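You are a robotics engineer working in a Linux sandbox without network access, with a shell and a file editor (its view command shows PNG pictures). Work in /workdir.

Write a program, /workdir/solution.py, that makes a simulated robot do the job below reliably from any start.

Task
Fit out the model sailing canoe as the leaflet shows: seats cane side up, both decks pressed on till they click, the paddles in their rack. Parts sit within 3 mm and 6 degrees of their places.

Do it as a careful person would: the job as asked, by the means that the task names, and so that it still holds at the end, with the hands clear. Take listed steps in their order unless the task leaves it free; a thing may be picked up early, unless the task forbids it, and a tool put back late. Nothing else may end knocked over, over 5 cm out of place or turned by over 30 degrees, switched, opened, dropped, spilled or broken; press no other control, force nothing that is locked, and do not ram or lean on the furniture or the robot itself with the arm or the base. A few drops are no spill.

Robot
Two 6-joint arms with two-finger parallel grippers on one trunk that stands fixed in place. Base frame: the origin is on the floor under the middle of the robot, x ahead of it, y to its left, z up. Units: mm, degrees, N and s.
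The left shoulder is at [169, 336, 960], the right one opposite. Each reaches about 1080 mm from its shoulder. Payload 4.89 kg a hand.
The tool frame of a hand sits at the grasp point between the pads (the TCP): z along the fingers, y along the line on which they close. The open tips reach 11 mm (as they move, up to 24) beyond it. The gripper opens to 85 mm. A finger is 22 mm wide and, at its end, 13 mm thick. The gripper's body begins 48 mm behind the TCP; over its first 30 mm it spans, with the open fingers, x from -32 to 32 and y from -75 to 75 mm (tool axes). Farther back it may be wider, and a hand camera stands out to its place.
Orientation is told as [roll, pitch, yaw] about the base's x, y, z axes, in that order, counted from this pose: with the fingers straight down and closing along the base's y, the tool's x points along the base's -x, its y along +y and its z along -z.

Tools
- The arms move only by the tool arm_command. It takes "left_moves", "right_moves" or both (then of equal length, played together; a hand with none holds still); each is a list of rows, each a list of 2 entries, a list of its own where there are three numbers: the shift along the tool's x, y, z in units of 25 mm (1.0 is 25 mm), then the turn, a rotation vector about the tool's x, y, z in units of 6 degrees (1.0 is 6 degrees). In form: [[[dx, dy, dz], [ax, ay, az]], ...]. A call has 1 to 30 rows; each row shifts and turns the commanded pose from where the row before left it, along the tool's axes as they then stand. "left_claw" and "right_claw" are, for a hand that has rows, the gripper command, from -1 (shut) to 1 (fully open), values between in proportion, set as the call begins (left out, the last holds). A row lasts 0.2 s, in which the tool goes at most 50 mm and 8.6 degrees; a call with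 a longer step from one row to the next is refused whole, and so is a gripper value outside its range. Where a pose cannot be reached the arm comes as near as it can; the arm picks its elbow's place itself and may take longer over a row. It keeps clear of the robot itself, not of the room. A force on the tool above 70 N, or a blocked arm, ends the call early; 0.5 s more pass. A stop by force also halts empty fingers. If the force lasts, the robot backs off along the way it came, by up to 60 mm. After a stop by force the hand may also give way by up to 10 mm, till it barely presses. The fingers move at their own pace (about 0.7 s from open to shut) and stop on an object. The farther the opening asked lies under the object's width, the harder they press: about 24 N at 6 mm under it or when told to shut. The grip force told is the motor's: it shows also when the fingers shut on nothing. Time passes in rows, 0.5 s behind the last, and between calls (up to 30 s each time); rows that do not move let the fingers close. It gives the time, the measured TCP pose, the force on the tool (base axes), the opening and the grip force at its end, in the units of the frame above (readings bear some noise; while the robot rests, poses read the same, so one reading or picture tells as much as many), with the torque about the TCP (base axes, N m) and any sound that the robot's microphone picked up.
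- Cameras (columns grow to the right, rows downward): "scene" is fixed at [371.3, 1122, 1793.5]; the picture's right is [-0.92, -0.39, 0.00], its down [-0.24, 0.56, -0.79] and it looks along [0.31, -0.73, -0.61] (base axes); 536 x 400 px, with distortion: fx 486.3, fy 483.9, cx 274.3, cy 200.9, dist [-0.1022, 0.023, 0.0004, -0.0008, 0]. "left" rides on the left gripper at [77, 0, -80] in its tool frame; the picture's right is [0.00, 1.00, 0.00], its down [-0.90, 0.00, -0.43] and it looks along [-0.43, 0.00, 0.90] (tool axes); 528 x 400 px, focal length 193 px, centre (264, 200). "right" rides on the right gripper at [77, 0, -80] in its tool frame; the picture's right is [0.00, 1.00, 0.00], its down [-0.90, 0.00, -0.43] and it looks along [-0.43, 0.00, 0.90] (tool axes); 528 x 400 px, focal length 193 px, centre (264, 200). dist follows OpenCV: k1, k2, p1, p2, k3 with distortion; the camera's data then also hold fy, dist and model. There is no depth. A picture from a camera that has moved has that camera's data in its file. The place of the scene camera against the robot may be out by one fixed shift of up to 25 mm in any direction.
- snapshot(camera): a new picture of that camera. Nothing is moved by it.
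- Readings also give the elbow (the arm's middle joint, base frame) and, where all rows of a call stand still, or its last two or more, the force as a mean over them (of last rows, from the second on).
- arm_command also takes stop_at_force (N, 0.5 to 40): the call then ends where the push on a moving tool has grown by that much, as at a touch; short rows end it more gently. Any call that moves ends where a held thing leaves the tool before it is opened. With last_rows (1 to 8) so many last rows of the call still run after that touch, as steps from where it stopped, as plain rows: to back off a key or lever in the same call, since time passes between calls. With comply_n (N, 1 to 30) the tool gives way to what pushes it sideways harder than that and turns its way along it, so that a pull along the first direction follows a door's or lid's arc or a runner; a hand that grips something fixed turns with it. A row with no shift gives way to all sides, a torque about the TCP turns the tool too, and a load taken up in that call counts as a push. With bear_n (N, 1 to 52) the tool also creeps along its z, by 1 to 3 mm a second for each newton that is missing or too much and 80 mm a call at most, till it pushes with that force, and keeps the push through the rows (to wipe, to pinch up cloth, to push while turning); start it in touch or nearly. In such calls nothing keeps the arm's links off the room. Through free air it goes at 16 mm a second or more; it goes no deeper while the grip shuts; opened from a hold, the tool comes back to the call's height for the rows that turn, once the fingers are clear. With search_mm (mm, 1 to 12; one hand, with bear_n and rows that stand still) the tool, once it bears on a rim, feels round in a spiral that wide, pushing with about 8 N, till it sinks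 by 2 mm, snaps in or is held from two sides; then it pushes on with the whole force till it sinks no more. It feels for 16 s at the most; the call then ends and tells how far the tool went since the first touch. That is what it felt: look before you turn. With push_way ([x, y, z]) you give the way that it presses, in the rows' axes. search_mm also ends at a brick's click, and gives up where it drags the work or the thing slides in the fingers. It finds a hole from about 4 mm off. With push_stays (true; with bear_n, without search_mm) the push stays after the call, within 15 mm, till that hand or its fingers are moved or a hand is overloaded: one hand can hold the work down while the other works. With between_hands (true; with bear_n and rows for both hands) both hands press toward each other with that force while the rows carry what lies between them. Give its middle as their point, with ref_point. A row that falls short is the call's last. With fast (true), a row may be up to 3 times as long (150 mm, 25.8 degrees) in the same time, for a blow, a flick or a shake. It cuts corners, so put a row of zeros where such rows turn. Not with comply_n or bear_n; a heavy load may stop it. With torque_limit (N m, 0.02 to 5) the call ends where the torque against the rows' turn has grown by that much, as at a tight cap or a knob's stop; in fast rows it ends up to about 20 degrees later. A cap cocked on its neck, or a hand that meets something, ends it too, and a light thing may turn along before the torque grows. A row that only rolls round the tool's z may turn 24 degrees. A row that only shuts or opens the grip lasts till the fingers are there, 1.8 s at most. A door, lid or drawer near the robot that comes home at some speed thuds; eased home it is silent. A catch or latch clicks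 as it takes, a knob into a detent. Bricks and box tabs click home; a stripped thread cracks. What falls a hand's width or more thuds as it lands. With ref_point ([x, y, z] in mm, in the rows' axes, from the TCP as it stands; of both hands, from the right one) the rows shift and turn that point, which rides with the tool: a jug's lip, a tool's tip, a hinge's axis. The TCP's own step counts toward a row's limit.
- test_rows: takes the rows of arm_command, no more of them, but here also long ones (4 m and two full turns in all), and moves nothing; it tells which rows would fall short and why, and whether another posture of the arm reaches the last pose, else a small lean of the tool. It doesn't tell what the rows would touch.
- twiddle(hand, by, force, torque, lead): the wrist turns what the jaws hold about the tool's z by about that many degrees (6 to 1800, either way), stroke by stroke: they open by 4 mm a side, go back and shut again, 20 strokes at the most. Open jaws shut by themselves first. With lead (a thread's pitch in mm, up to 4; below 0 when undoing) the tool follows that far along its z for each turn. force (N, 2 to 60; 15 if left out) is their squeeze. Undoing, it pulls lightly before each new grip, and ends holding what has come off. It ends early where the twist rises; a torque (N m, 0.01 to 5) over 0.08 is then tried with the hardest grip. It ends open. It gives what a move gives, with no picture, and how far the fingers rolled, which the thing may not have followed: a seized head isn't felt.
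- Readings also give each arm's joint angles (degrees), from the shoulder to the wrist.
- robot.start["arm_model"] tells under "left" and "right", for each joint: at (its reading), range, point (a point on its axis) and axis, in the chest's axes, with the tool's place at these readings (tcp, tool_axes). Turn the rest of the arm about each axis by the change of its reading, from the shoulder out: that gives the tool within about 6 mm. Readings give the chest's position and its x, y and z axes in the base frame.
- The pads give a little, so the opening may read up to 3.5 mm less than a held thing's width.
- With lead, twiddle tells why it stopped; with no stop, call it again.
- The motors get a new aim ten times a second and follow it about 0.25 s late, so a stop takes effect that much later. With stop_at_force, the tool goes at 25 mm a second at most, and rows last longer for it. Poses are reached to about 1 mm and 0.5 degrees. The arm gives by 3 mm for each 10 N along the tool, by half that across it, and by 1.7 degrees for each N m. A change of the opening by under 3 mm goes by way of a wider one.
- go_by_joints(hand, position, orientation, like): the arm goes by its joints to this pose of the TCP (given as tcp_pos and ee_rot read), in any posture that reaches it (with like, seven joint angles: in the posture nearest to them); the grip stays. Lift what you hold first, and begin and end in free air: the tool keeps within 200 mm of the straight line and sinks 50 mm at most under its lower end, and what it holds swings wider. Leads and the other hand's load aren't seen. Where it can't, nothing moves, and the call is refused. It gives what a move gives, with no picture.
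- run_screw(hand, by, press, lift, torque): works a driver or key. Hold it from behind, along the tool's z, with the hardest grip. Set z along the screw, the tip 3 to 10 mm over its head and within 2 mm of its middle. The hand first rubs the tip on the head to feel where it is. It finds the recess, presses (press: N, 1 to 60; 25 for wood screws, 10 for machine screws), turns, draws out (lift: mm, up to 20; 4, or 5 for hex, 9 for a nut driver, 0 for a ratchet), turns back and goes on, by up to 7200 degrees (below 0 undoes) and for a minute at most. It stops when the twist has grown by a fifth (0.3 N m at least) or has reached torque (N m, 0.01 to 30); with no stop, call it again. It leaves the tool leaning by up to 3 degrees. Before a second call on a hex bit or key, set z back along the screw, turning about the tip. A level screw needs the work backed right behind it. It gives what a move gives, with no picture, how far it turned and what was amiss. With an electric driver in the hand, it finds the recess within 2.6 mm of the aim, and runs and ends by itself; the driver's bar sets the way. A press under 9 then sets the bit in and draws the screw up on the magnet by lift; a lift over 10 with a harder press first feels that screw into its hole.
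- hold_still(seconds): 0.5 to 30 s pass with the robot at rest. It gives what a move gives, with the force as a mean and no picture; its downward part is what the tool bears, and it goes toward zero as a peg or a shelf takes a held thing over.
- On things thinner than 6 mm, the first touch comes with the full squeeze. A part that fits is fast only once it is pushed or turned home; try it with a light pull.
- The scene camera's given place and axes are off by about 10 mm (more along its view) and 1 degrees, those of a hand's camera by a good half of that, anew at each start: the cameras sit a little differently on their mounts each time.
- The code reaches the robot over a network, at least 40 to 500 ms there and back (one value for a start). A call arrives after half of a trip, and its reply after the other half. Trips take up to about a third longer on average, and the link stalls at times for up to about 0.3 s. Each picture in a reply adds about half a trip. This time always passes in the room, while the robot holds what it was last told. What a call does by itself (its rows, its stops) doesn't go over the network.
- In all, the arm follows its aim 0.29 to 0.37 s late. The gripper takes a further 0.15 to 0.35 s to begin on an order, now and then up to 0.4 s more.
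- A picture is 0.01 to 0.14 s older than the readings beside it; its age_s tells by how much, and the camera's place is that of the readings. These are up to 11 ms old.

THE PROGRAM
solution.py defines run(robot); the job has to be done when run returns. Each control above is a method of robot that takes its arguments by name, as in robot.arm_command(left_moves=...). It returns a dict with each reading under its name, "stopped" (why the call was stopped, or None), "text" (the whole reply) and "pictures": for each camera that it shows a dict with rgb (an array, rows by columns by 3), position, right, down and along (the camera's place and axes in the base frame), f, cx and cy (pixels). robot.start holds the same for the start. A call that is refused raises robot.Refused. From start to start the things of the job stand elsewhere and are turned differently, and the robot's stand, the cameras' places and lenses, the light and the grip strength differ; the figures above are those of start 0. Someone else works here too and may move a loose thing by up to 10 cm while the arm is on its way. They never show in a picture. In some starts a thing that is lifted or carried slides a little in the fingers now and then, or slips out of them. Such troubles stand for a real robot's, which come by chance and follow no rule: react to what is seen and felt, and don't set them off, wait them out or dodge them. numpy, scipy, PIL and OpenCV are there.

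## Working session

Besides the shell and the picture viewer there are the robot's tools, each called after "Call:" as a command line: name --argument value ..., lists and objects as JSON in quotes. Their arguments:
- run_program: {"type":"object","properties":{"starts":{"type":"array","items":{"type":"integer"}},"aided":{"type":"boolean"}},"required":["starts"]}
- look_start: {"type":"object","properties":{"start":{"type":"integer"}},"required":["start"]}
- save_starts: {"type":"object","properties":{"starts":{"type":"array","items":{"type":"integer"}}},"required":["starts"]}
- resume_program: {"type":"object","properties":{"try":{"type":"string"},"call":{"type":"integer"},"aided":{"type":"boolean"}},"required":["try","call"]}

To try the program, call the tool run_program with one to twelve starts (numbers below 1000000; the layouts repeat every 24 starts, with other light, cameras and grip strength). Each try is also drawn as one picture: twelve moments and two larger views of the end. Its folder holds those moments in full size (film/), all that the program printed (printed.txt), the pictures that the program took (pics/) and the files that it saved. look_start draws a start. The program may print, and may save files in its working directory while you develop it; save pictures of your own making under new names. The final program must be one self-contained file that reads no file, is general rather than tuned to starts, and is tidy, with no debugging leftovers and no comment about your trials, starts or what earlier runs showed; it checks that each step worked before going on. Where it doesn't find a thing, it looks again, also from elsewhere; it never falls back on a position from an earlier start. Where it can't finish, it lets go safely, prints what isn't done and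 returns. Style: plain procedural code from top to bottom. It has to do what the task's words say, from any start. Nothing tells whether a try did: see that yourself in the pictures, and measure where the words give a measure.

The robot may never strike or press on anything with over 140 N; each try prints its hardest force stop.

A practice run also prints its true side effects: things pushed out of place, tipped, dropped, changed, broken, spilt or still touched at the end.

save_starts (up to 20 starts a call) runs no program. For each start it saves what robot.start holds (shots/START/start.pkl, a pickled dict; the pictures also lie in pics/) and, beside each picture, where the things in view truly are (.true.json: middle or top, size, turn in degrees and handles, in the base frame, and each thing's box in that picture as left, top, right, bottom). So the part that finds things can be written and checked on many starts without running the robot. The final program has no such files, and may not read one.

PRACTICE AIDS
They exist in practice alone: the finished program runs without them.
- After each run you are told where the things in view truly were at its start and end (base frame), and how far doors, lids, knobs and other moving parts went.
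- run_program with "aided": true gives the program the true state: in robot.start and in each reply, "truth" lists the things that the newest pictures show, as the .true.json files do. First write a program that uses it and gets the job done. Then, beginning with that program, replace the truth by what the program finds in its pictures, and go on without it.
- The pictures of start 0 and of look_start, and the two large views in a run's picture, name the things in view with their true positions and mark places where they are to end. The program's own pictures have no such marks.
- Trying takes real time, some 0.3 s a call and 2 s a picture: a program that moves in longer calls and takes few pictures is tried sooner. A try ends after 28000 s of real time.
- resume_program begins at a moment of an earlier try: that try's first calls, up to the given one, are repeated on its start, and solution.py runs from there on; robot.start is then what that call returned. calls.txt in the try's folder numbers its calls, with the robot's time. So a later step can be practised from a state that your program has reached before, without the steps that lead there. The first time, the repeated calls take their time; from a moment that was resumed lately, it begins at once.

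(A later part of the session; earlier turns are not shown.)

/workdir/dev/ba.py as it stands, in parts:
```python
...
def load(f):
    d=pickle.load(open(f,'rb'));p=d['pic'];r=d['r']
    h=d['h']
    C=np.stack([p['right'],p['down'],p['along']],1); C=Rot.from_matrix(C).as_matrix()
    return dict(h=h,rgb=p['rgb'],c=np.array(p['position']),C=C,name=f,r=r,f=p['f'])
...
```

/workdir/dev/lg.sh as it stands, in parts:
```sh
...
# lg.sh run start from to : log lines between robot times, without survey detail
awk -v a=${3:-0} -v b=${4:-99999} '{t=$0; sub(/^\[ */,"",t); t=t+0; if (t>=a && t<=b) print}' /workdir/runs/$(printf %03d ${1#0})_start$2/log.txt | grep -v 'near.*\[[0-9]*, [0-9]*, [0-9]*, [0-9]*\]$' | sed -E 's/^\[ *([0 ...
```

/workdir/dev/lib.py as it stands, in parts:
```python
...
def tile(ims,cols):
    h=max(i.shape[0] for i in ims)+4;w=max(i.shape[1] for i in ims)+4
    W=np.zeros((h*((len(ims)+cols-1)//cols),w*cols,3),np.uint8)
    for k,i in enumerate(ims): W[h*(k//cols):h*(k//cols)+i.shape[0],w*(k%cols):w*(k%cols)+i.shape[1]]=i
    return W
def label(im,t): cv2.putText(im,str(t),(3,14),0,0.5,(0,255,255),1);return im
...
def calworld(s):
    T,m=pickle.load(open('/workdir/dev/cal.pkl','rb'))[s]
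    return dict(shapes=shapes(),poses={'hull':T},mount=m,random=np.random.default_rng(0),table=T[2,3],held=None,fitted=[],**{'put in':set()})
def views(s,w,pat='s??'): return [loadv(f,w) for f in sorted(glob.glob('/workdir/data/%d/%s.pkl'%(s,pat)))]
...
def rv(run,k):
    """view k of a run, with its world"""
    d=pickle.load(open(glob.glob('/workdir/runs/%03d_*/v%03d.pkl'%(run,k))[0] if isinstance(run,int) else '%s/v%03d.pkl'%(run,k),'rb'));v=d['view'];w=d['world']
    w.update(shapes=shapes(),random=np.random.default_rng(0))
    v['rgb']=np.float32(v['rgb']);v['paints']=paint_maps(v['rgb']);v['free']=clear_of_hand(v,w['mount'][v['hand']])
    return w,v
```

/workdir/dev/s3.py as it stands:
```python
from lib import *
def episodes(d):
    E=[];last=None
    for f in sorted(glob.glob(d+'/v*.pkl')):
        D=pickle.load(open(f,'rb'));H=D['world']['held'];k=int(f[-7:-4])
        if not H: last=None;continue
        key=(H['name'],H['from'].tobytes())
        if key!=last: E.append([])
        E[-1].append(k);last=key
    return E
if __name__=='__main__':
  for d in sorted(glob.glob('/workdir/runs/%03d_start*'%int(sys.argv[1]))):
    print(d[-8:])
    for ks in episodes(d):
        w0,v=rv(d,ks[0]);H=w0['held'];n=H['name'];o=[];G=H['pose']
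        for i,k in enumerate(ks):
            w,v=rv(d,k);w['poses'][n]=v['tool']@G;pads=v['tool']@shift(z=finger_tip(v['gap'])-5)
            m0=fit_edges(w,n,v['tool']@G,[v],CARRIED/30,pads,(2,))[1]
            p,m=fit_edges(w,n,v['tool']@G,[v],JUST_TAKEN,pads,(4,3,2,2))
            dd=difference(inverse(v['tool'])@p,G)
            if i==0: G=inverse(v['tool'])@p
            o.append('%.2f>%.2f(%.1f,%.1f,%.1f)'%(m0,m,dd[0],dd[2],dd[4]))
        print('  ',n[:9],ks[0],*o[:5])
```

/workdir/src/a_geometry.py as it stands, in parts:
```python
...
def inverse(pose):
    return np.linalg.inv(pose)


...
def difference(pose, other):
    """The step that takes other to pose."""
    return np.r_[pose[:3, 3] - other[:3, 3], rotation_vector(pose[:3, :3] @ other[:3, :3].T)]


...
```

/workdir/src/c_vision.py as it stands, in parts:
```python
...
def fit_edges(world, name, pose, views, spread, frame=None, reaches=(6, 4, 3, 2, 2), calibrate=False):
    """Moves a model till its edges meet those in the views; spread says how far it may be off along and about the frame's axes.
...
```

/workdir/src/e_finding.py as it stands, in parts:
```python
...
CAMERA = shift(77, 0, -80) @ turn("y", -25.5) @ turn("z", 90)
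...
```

View /tmp/a.png

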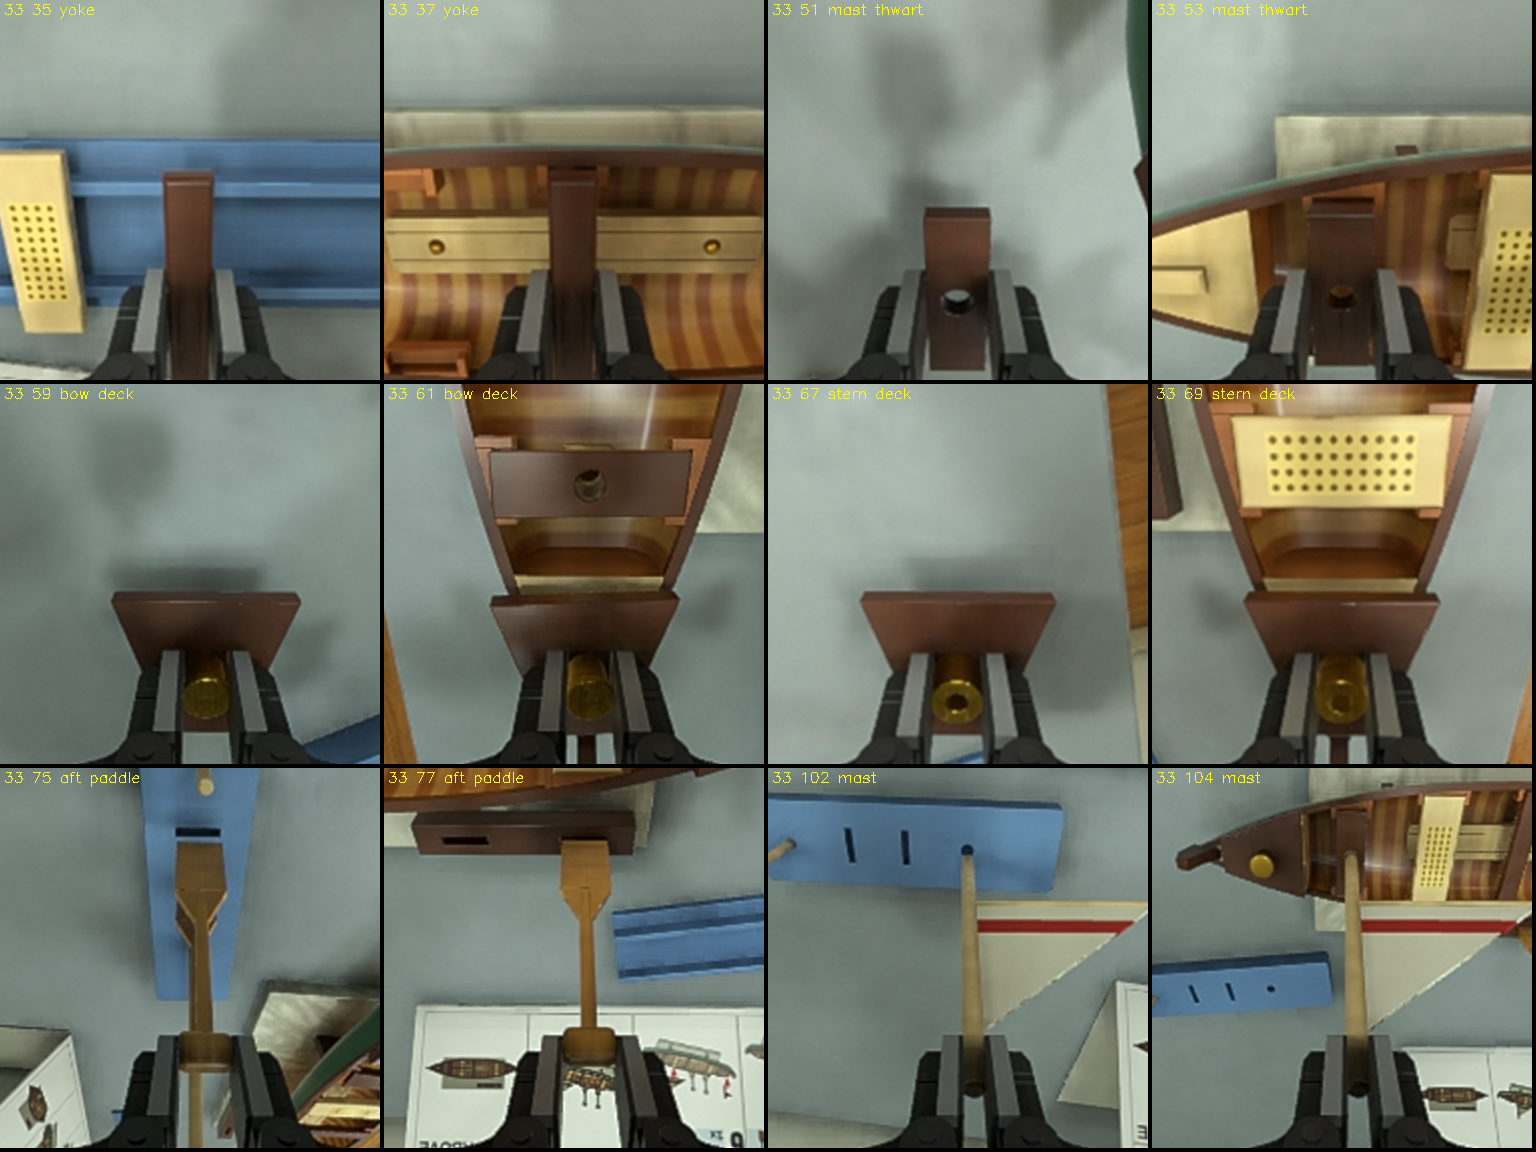

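```bash
cd /workdir/dev; export OMP_NUM_THREADS=1 OPENBLAS_NUM_THREADS=1; cat > s7.py <<'E'
from lib import *
from s3 import episodes
# strips of every carry: s7.py run [starts]
ims=[]
for d in sorted(glob.glob('/workdir/runs/%03d_start*'%int(sys.argv[1]))):
    if sys.argv[2:] and d.split('start')[1] not in sys.argv[2:]: continue
    for ks in episodes(d):
        if len(ks)<2: continue
        st=[]
        for k in ks[:1]+ks[1:][-2:]:
            D=pickle.load(open(d+'/v%03d.pkl'%k,'rb'));st.append(D['view']['rgb'][115:280,252:276,::-1])
        im=cv2.resize(np.hstack(st),None,fx=1.8,fy=1.8,interpolation=cv2.INTER_CUBIC)
        ims.append(label(im,'%s %d'%(d.split('start')[1],ks[0])))
cv2.imwrite('/tmp/a.png',tile(ims,12))
E
python3 s7.py 19
```

```text
(no output)
```

View /tmp/a.png

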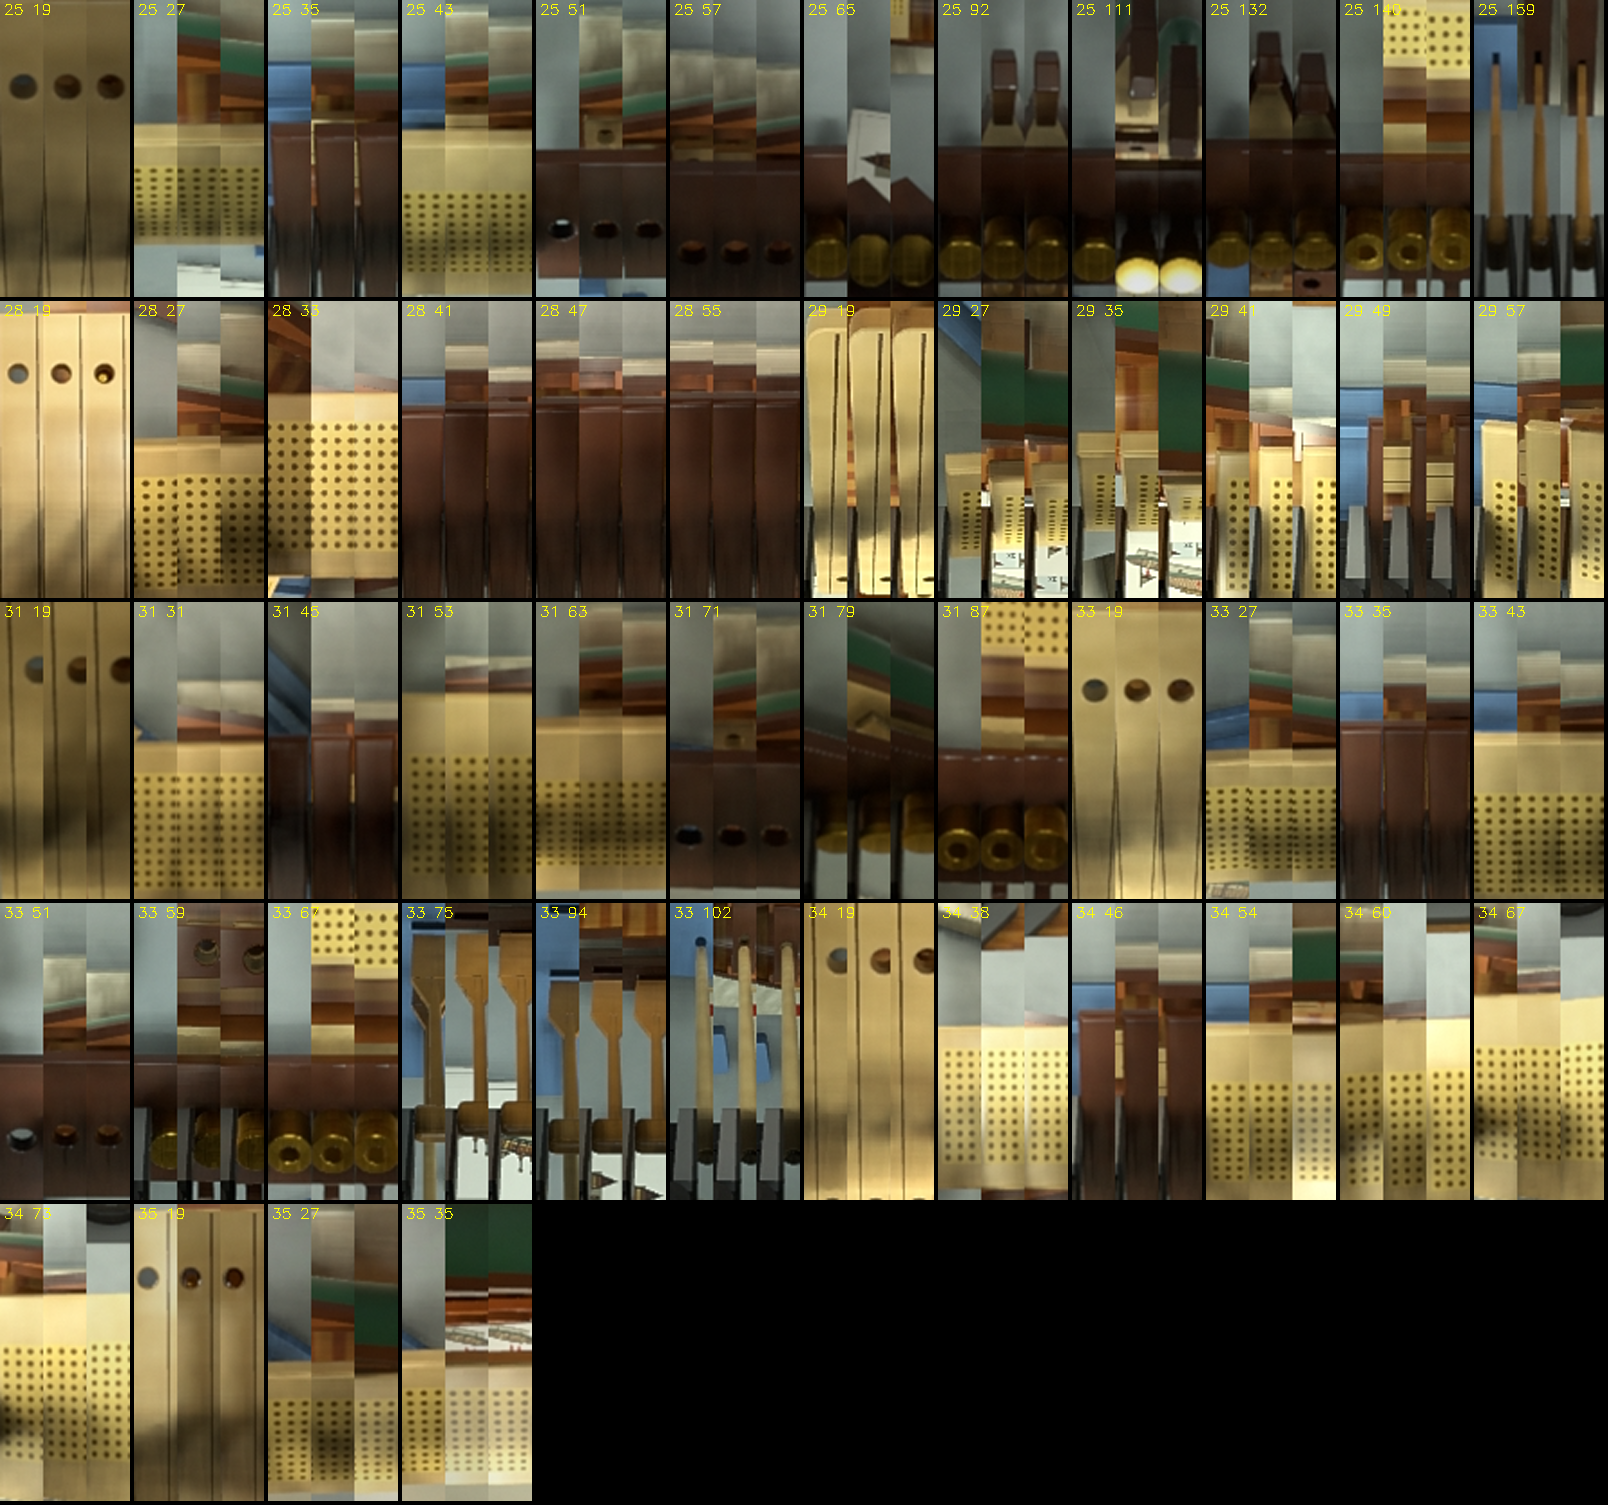

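```bash
cd /workdir/dev; export OMP_NUM_THREADS=1 OPENBLAS_NUM_THREADS=1; cat > s8.py <<'E'
from lib import *
for d in sorted(glob.glob('/workdir/runs/019_start*')):
    for k in (0,4):
        D=pickle.load(open(d+'/v%03d.pkl'%k,'rb'));v=D['view']
        print(d[-2:],v['hand'][0],v['rgb'].shape,'f %.0f'%v['f'],v['centre'],difference(inverse(v['tool'])@v['told'],CAMERA))
for s in range(24):
    w=calworld(s);V=views(s,w,'s00')+views(s,w,'s05')
    print(s,[(v['hand'][0],v['rgb'].shape[:2],round(v['f']),difference(inverse(v['tool'])@v['told'],CAMERA).round(0).tolist()) for v in V[:1]])
E
python3 s8.py; ls ../shots | wc -l; cat ../runs/019_start29/pics/*left*.json 2>/dev/null| head -c 700
```

```text
25 l (400, 528, 3) f 193 [263.5 199.5] [-0.1  -0.22 -0.36  0.02 -0.06  0.03]
25 r (400, 528, 3) f 193 [263.5 199.5] [ 0.07 -0.32 -0.46  0.09 -0.02 -0.01]
28 l (400, 528, 3) f 193 [263.5 199.5] [-0.07  0.14 -0.52  0.05  0.05  0.11]
28 r (400, 528, 3) f 193 [263.5 199.5] [-0.12  0.38 -0.42  0.05  0.09  0.16]
29 l (400, 528, 3) f 193 [263.5 199.5] [-0.72  0.04 -0.64 -0.02  0.06 -0.03]
29 r (400, 528, 3) f 193 [263.5 199.5] [ 0.19  0.24 -0.34 -0.01  0.06  0.03]
31 l (400, 528, 3) f 193 [263.5 199.5] [-0.18 -0.06 -0.67  0.    0.06  0.14]
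31 r (400, 528, 3) f 193 [263.5 199.5] [-0.75 -0.14 -0.41  0.01  0.03  0.11]
32 l (400, 528, 3) f 193 [263.5 199.5] [-0.05 -0.38 -0.5   0.02  0.03  0.05]
32 r (400, 528, 3) f 193 [263.5 199.5] [ 0.1  -0.36  0.19 -0.01 -0.06  0.06]
33 l (400, 528, 3) f 193 [263.5 199.5] [-0.01 -0.08 -0.81 -0.02 -0.01  0.04]
33 r (400, 528, 3) f 193 [263.5 199.5] [-0.34 -0.5  -0.44  0.02 -0.06  0.01]
34 l (400, 528, 3) f 193 [263.5 199.5] [-0.18 -0.3  -0.67  0.06 -0.11  0.01]
34 r (400, 528, 3) f 193 [263.5 199.5] [-0.2  -0.08 -0.18  0.01 -0.17 -0.04]
35 l (400, 528, 3) f 193 [263.5 199.5] [-0.36 -0.16 -0.58 -0.08  0.03 -0.09]
35 r (400, 528, 3) f 193 [263.5 199.5] [ 0.27  0.14  0.05 -0.08 -0.03 -0.01]
0 []
1 []
2 []
3 []
4 []
5 []
6 []
7 []
8 []
9 []
10 []
11 []
12 []
13 []
14 []
15 []
16 []
17 []
18 []
19 []
20 []
21 []
22 []
23 []
24
{"position": [553.9, 253.3, 1145.4], "right": [-0.0, 1.0, 0.0003], "down": [0.9027, -0.0002, 0.4304], "along": [0.4304, 0.0003, -0.9027], "f": 193.0, "cx": 264.0, "cy": 200.0, "age_s": 0.082}{"position": [639.1, 421.8, 1092.2], "right": [0.0033, 1.0, -0.0014], "down": [0.7919, -0.0018, 0.6107], "along": [0.6107, -0.0032, -0.7919], "f": 193.0, "cx": 264.0, "cy": 200.0, "age_s": 0.08}{"position": [788.3, 419.7, 1093.3], "right": [0.0034, 1.0, -0.0017], "down": [0.7918, -0.0017, 0.6107], "along": [0.6107, -0.0034, -0.7918], "f": 193.0, "cx": 264.0, "cy": 200.0, "age_s": 0.093}{"position": [788.1, 139.4, 1093.0], "right": [0.0033, 1.0, -0.0011], "down": [0.7919, -0.002, 0.6106], "along": [0.6106
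```

```bash
cd /workdir/dev; export OMP_NUM_THREADS=1 OPENBLAS_NUM_THREADS=1; grep -h -m1 "hull True" ../runs/019_start*/log.txt | sed 's/array//g; s/np.float64//g' | cut -c1-200; cat > s8.py <<'E'
from lib import *
for s in (29,33):
    d='/workdir/runs/019_start%d'%s
    R={'left':[],'right':[]}
    for f in sorted(glob.glob(d+'/v*.pkl')):
        v=pickle.load(open(f,'rb'))['view'];R[v['hand']].append(difference(inverse(v['tool'])@v['told'],CAMERA))
    for h in R: print(s,h,len(R[h]),np.mean(R[h],0),np.std(R[h],0))
    print(np.array(R['left'])[8:20])
E
python3 s8.py
```

```text
[  82  125 p16] hull True (([698.2, -90.5, 740.3]), (-0.13)) [([-1.7, -4.3, -0.2, -0.7, -0.1,  0.3]), ([-1.9, -2.6,  4.7,  0.4,  0.8,  0.1])]
[  83  126 p16] hull True (([697.5,  10.1, 740.6]), (-0.11)) [([ 0.4,  2.4, 10. ,  0.6,  0.3,  0.4]), ([ 3. , -1.2, -7.7, -0.1,  0.1, -0.2])]
[  77  112 p16] hull True (([697.8,  10.4, 741.2]), (-0.09)) [([-9. , -1.6, -2.8,  0.1,  0.1, -0.2]), ([-5.5,  1.9, -2. ,  0.1, -0. , -0.2])]
[  90  125 p16] hull True (([699.2, -39.9, 739.6]), (0.08)) [([ 0.1, -0.3,  2. , -0.1,  0.3, -0. ]), ([-4.5, -2.2,  7.1, -1.1,  0.2,  0.5])]
[  88  130 p16] hull True (([688. , -32.5, 741.9]), (0.02)) [([ 3. ,  1.9,  1.4, -0.2,  1. ,  0.3]), ([ 2.6, -3.5,  3.3, -0. , -0.8, -0.3])]
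[  80  126 p16] hull True (([698.3,  59.6, 740.7]), (0.1)) [([ 0.5, -2.5, -1.7,  0.3, -0.3, -0.1]), ([-5.2, -2.6, -3.8, -0.1, -0.3, -0.3])]
[  82  123 p16] hull True (([698.9,  59.7, 741. ]), (-0.02)) [([-3.4,  0.2, -6.2, -0.6,  0.4,  0.4]), ([-4.3,  4.8,  1.3, -0.1,  0.3, -0.1])]
[  80  115 p16] hull True (([697.9,  10.4, 740.7]), (-0.09)) [([ 2.1, -2.2,  1.5, -0.3,  0.2,  0.9]), ([ 2.1,  1.3, -4.5,  0. , -0.2, -0.5])]
29 left 69 [-0.38  0.04 -0.65 -0.01  0.01  0.02] [0.3  0.24 0.17 0.03 0.03 0.03]
29 right 43 [ 0.07  0.07 -0.41 -0.01  0.02  0.02] [0.25 0.34 0.14 0.03 0.03 0.03]
[[ 0.2   0.54 -0.88  0.03  0.   -0.  ]
 [-0.41 -0.47 -0.71 -0.03  0.08  0.03]
 [-0.43  0.41 -0.92  0.03  0.06  0.03]
 [-0.29  0.25 -0.65 -0.04  0.03 -0.01]
 [-0.77 -0.02 -0.79 -0.04  0.07  0.01]
 [-0.27 -0.12 -0.9  -0.04  0.06  0.01]
 [-0.    0.19 -0.45 -0.01 -0.02  0.05]
 [-0.41 -0.17 -0.73  0.02  0.03  0.02]
 [-0.44 -0.14 -0.67 -0.05  0.02  0.06]
 [ 0.05 -0.23 -0.67 -0.03  0.01  0.06]
 [-0.63 -0.26 -0.69 -0.02  0.03  0.04]
 [-0.59 -0.18 -0.78 -0.06 -0.02  0.02]]
33 left 87 [-0.01 -0.05 -0.65  0.01  0.    0.  ] [0.2  0.22 0.17 0.03 0.03 0.03]
33 right 46 [-0.22 -0.11 -0.21  0.01  0.    0.01] [0.35 0.35 0.15 0.04 0.04 0.02]
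[[-0.52  0.11 -0.72 -0.09  0.02  0.03]
 [-0.13  0.31 -0.67  0.02  0.03  0.04]
 [-0.16  0.15 -0.62  0.06  0.03 -0.01]
 [-0.18  0.07 -0.72 -0.03  0.06 -0.02]
 [-0.27 -0.26 -0.86  0.    0.02 -0.05]
 [-0.11 -0.06 -0.59 -0.    0.   -0.05]
 [-0.23  0.09 -0.82 -0.    0.04 -0.01]
 [ 0.21  0.14 -0.91 -0.01  0.06  0.03]
 [ 0.34 -0.35 -0.62 -0.   -0.    0.  ]
 [-0.01  0.17 -0.37  0.05  0.    0.05]
 [-0.33 -0.26 -0.69  0.02  0.01 -0.02]
 [-0.32  0.26 -0.86 -0.01 -0.03 -0.04]]
```

```bash
cd /workdir/dev; grep -n "snapshot" -B3 -A6 collector.py | head -50; head -c 1500 ../runs/019_start33/calls.txt; ls ../data/4 | head -40 | tr '\n' ' '; cat x_settle.py | head -40
```

```text
34-        return s.last
35-    def campose(s,c,R): return np.array(c)-R@CAMP
36-def snap(robot,h,name):
37:    r=robot.snapshot(camera=h); pic=r['pictures'][h]
38-    pickle.dump({'h':h,'pic':pic,'r':{k:v for k,v in r.items() if k!='pictures'}},open(name+'.pkl','wb'))
39-    return pic
40-def ik(h,p,R):
41-    """joint angles (6) and stretch for a UR-like arm; None if out of reach"""
42-    sg=1 if h=='left' else -1
43-    B=np.array([60,420*sg,960.])
--
68-        A.go((A.p+np.array(p))/2,rpy(0,0,y0+(b-a)/2))
69-    return A.go(p,R,hold=2,**kw)
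70-def snapA(A,name):
71:    r=A.r.snapshot(camera=A.h); pic=r['pictures'][A.h]
72-    pickle.dump({'h':A.h,'pic':pic,'r':{k:v for k,v in A.last.items() if k!='pictures'},'truth':r.get('truth')},open(name+'.pkl','wb'))
73-    return pic
74-def run(robot):
75-    L=Arm(robot,'left');Rr=Arm(robot,'right')
76-    allt={}
77-    def sn(A,name):
1 6.3 s arm_command
2 8.2 s arm_command
3 8.2 s snapshot
4 10.7 s arm_command
5 10.7 s snapshot
6 14.0 s arm_command
7 14.1 s snapshot
8 16.5 s arm_command
9 16.6 s snapshot
10 21.5 s arm_command
11 24.8 s arm_command
12 24.9 s snapshot
13 27.3 s arm_command
14 27.4 s snapshot
15 30.7 s arm_command
16 30.7 s snapshot
17 33.2 s arm_command
18 33.3 s snapshot
19 43.4 s arm_command
20 43.5 s snapshot
21 47.5 s arm_command
22 47.6 s snapshot
23 51.6 s arm_command
24 51.7 s snapshot
25 56.0 s arm_command
26 56.0 s snapshot
27 63.0 s arm_command
28 67.3 s arm_command
29 67.4 s snapshot
30 71.4 s arm_command
31 71.5 s snapshot
32 75.6 s arm_command
33 75.6 s snapshot
34 79.9 s arm_command
35 80.0 s snapshot
36 112.9 s arm_command
37 113.0 s snapshot
38 120.2 s arm_command
39 123.0 s arm_command
40 123.0 s snapshot
41 129.5 s arm_command
42 129.6 s snapshot
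43 131.4 s arm_command
44 134.1 s arm_command
45 136.0 s arm_command
46 138.5 s arm_command
47 138.6 s snapshot
48 146.1 s arm_command
49 147.4 s arm_command
50 147.4 s snapshot
51 149.8 s arm_command
52 149.9 s snapshot
53 151.7 s arm_command
54 153.0 s arm_command
55 154.3 s arm_command
56 155.6 s arm_command
57 159.5 s arm_command
58 164.3 s arm_command
59 166.2 s arm_command
60 168.8 s arm_command
61 170.8 s arm_command
62 170.8 s snapshot
63 177.0 s arm_command
64 177.1 s snapshot
65 182.2 s arm_command
66 182.3 s snapshot
67 186.6 s arm_command
68 186.7 s snapshot
69 194.7 s arm_command
70 195.8 s arm_command
71 195.9 s snapcalls.txt cl0.pkl cl1.pkl cl2.pkl cl3.pkl cl4.pkl cr0.pkl cr1.pkl cr2.pkl cr3.pkl cr4.pkl film film.png pics printed.txt sl0.pkl sl1.pkl sl2.pkl solution.py sr0.pkl sr1.pkl sr2.pkl truth.pk 

def run(robot):
    np.set_printoptions(precision=1, suppress=True, linewidth=200)
    w = {"robot": robot, "reading": robot.start, "chest": np.array(robot.start["chest position"]), "table": TABLE_HEIGHT,
         "random": np.random.default_rng(0), "shapes": {}, "poses": {}, "held": None}
    w["told"] = {h: tool_of(w, h) for h in SIDES}
    h = "left"
    f = open("log.txt", "w")
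    r = np.random.default_rng(1)
    glide(w, h, poses_of([700, 100, 1050, 0, 0, 0])[0], 25)
    for i in range(14):
        T = poses_of(np.array([700, 100, 950, 0, 0, 0]) + r.normal(size=6) * (10, 20, 3, 3 * (i % 2), 3 * (i % 2), 5))[0]
        glide(w, h, shift(z=20) @ T, 15); glide(w, h, T)
        log = [difference(tool_of(w, h), T)[:2]]
        fo = follow
        def spy(*a, **k):
            x = fo(*a, **k); log.append(difference(tool_of(w, h), T)[:2]); return x
        globals()["follow"] = spy
        settle(w, h, T, np.zeros(3))
        globals()["follow"] = fo
        print(*log, "rot", difference(tool_of(w, h), T)[3:], file=f)
        o = []
        for n in (3, 6):
            bear_down(w, h, 3, n); o.append(difference(tool_of(w, h), T))
        print("        bear", *o, file=f, flush=True)
```

```bash
cd /workdir/dev; export OMP_NUM_THREADS=1 OPENBLAS_NUM_THREADS=1; cat > s9.py <<'E'
from lib import *
X=[];Y=[]
for s in (28,29,33,34,35):
    d='/workdir/runs/019_start%d'%s
    R={'left':[],'right':[]}
    for k in range(16,len(glob.glob(d+'/v*.pkl'))):
        v=pickle.load(open(d+'/v%03d.pkl'%k,'rb'))['view']
        w=pickle.load(open(d+'/v%03d.pkl'%k,'rb'))['world']
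        if np.linalg.norm(v['told'][:3,3]-w['poses']['hull'][:3,3])>300: continue
        w,v=rv(d,k);H=w['poses']['hull']
        p,m=fit_edges(w,'hull',H,[v],[2,2,2,.01,.01,.01],reaches=(3,2,2))
        if m>0.45: R[v['hand']].append(np.r_[difference(v['told'],v['tool']@CAMERA)[:3],difference(p,H)[:3]])
    for h in R:
        if len(R[h])>5:
            a=np.array(R[h]);print(s,h,len(a),a.mean(0),a.std(0));a-=a.mean(0);X.append(a)
a=np.vstack(X)
for i in range(3): print('slope',(a[:,i]*a[:,3+i]).sum()/(a[:,i]**2).sum(),'+-',a[:,3+i].std()/a[:,i].std()/np.sqrt(len(a)))
E
python3 s9.py
```

```text
28 left 36 [ 0.23  0.17  0.69  0.19 -0.07 -0.18] [0.18 0.16 0.13 0.53 0.38 0.44]
29 left 36 [ 0.27  0.09  0.76  0.24 -0.19  0.05] [0.16 0.15 0.15 0.39 0.3  0.26]
33 left 34 [-0.16 -0.07  0.71 -0.29  0.08  0.04] [0.17 0.15 0.15 0.26 0.43 0.29]
33 right 12 [ 0.36 -0.22  0.28  0.06 -0.15 -0.23] [0.2  0.19 0.12 0.33 0.2  0.48]
34 left 37 [-0.01 -0.18  0.6  -0.67  0.09  0.29] [0.15 0.15 0.14 0.46 0.51 0.52]
34 right 6 [0.54 0.01 0.48 0.14 0.3  0.6 ] [0.16 0.19 0.41 0.18 0.27 0.39]
35 left 15 [ 0.25  0.13  0.53 -0.41  0.24 -0.16] [0.2  0.2  0.13 1.04 0.38 0.84]
slope 0.6926653590211835 +- 0.21610520145825293
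slope 0.28480030412701596 +- 0.1862264668853673
slope 0.32665549770317603 +- 0.21958215365644776
```

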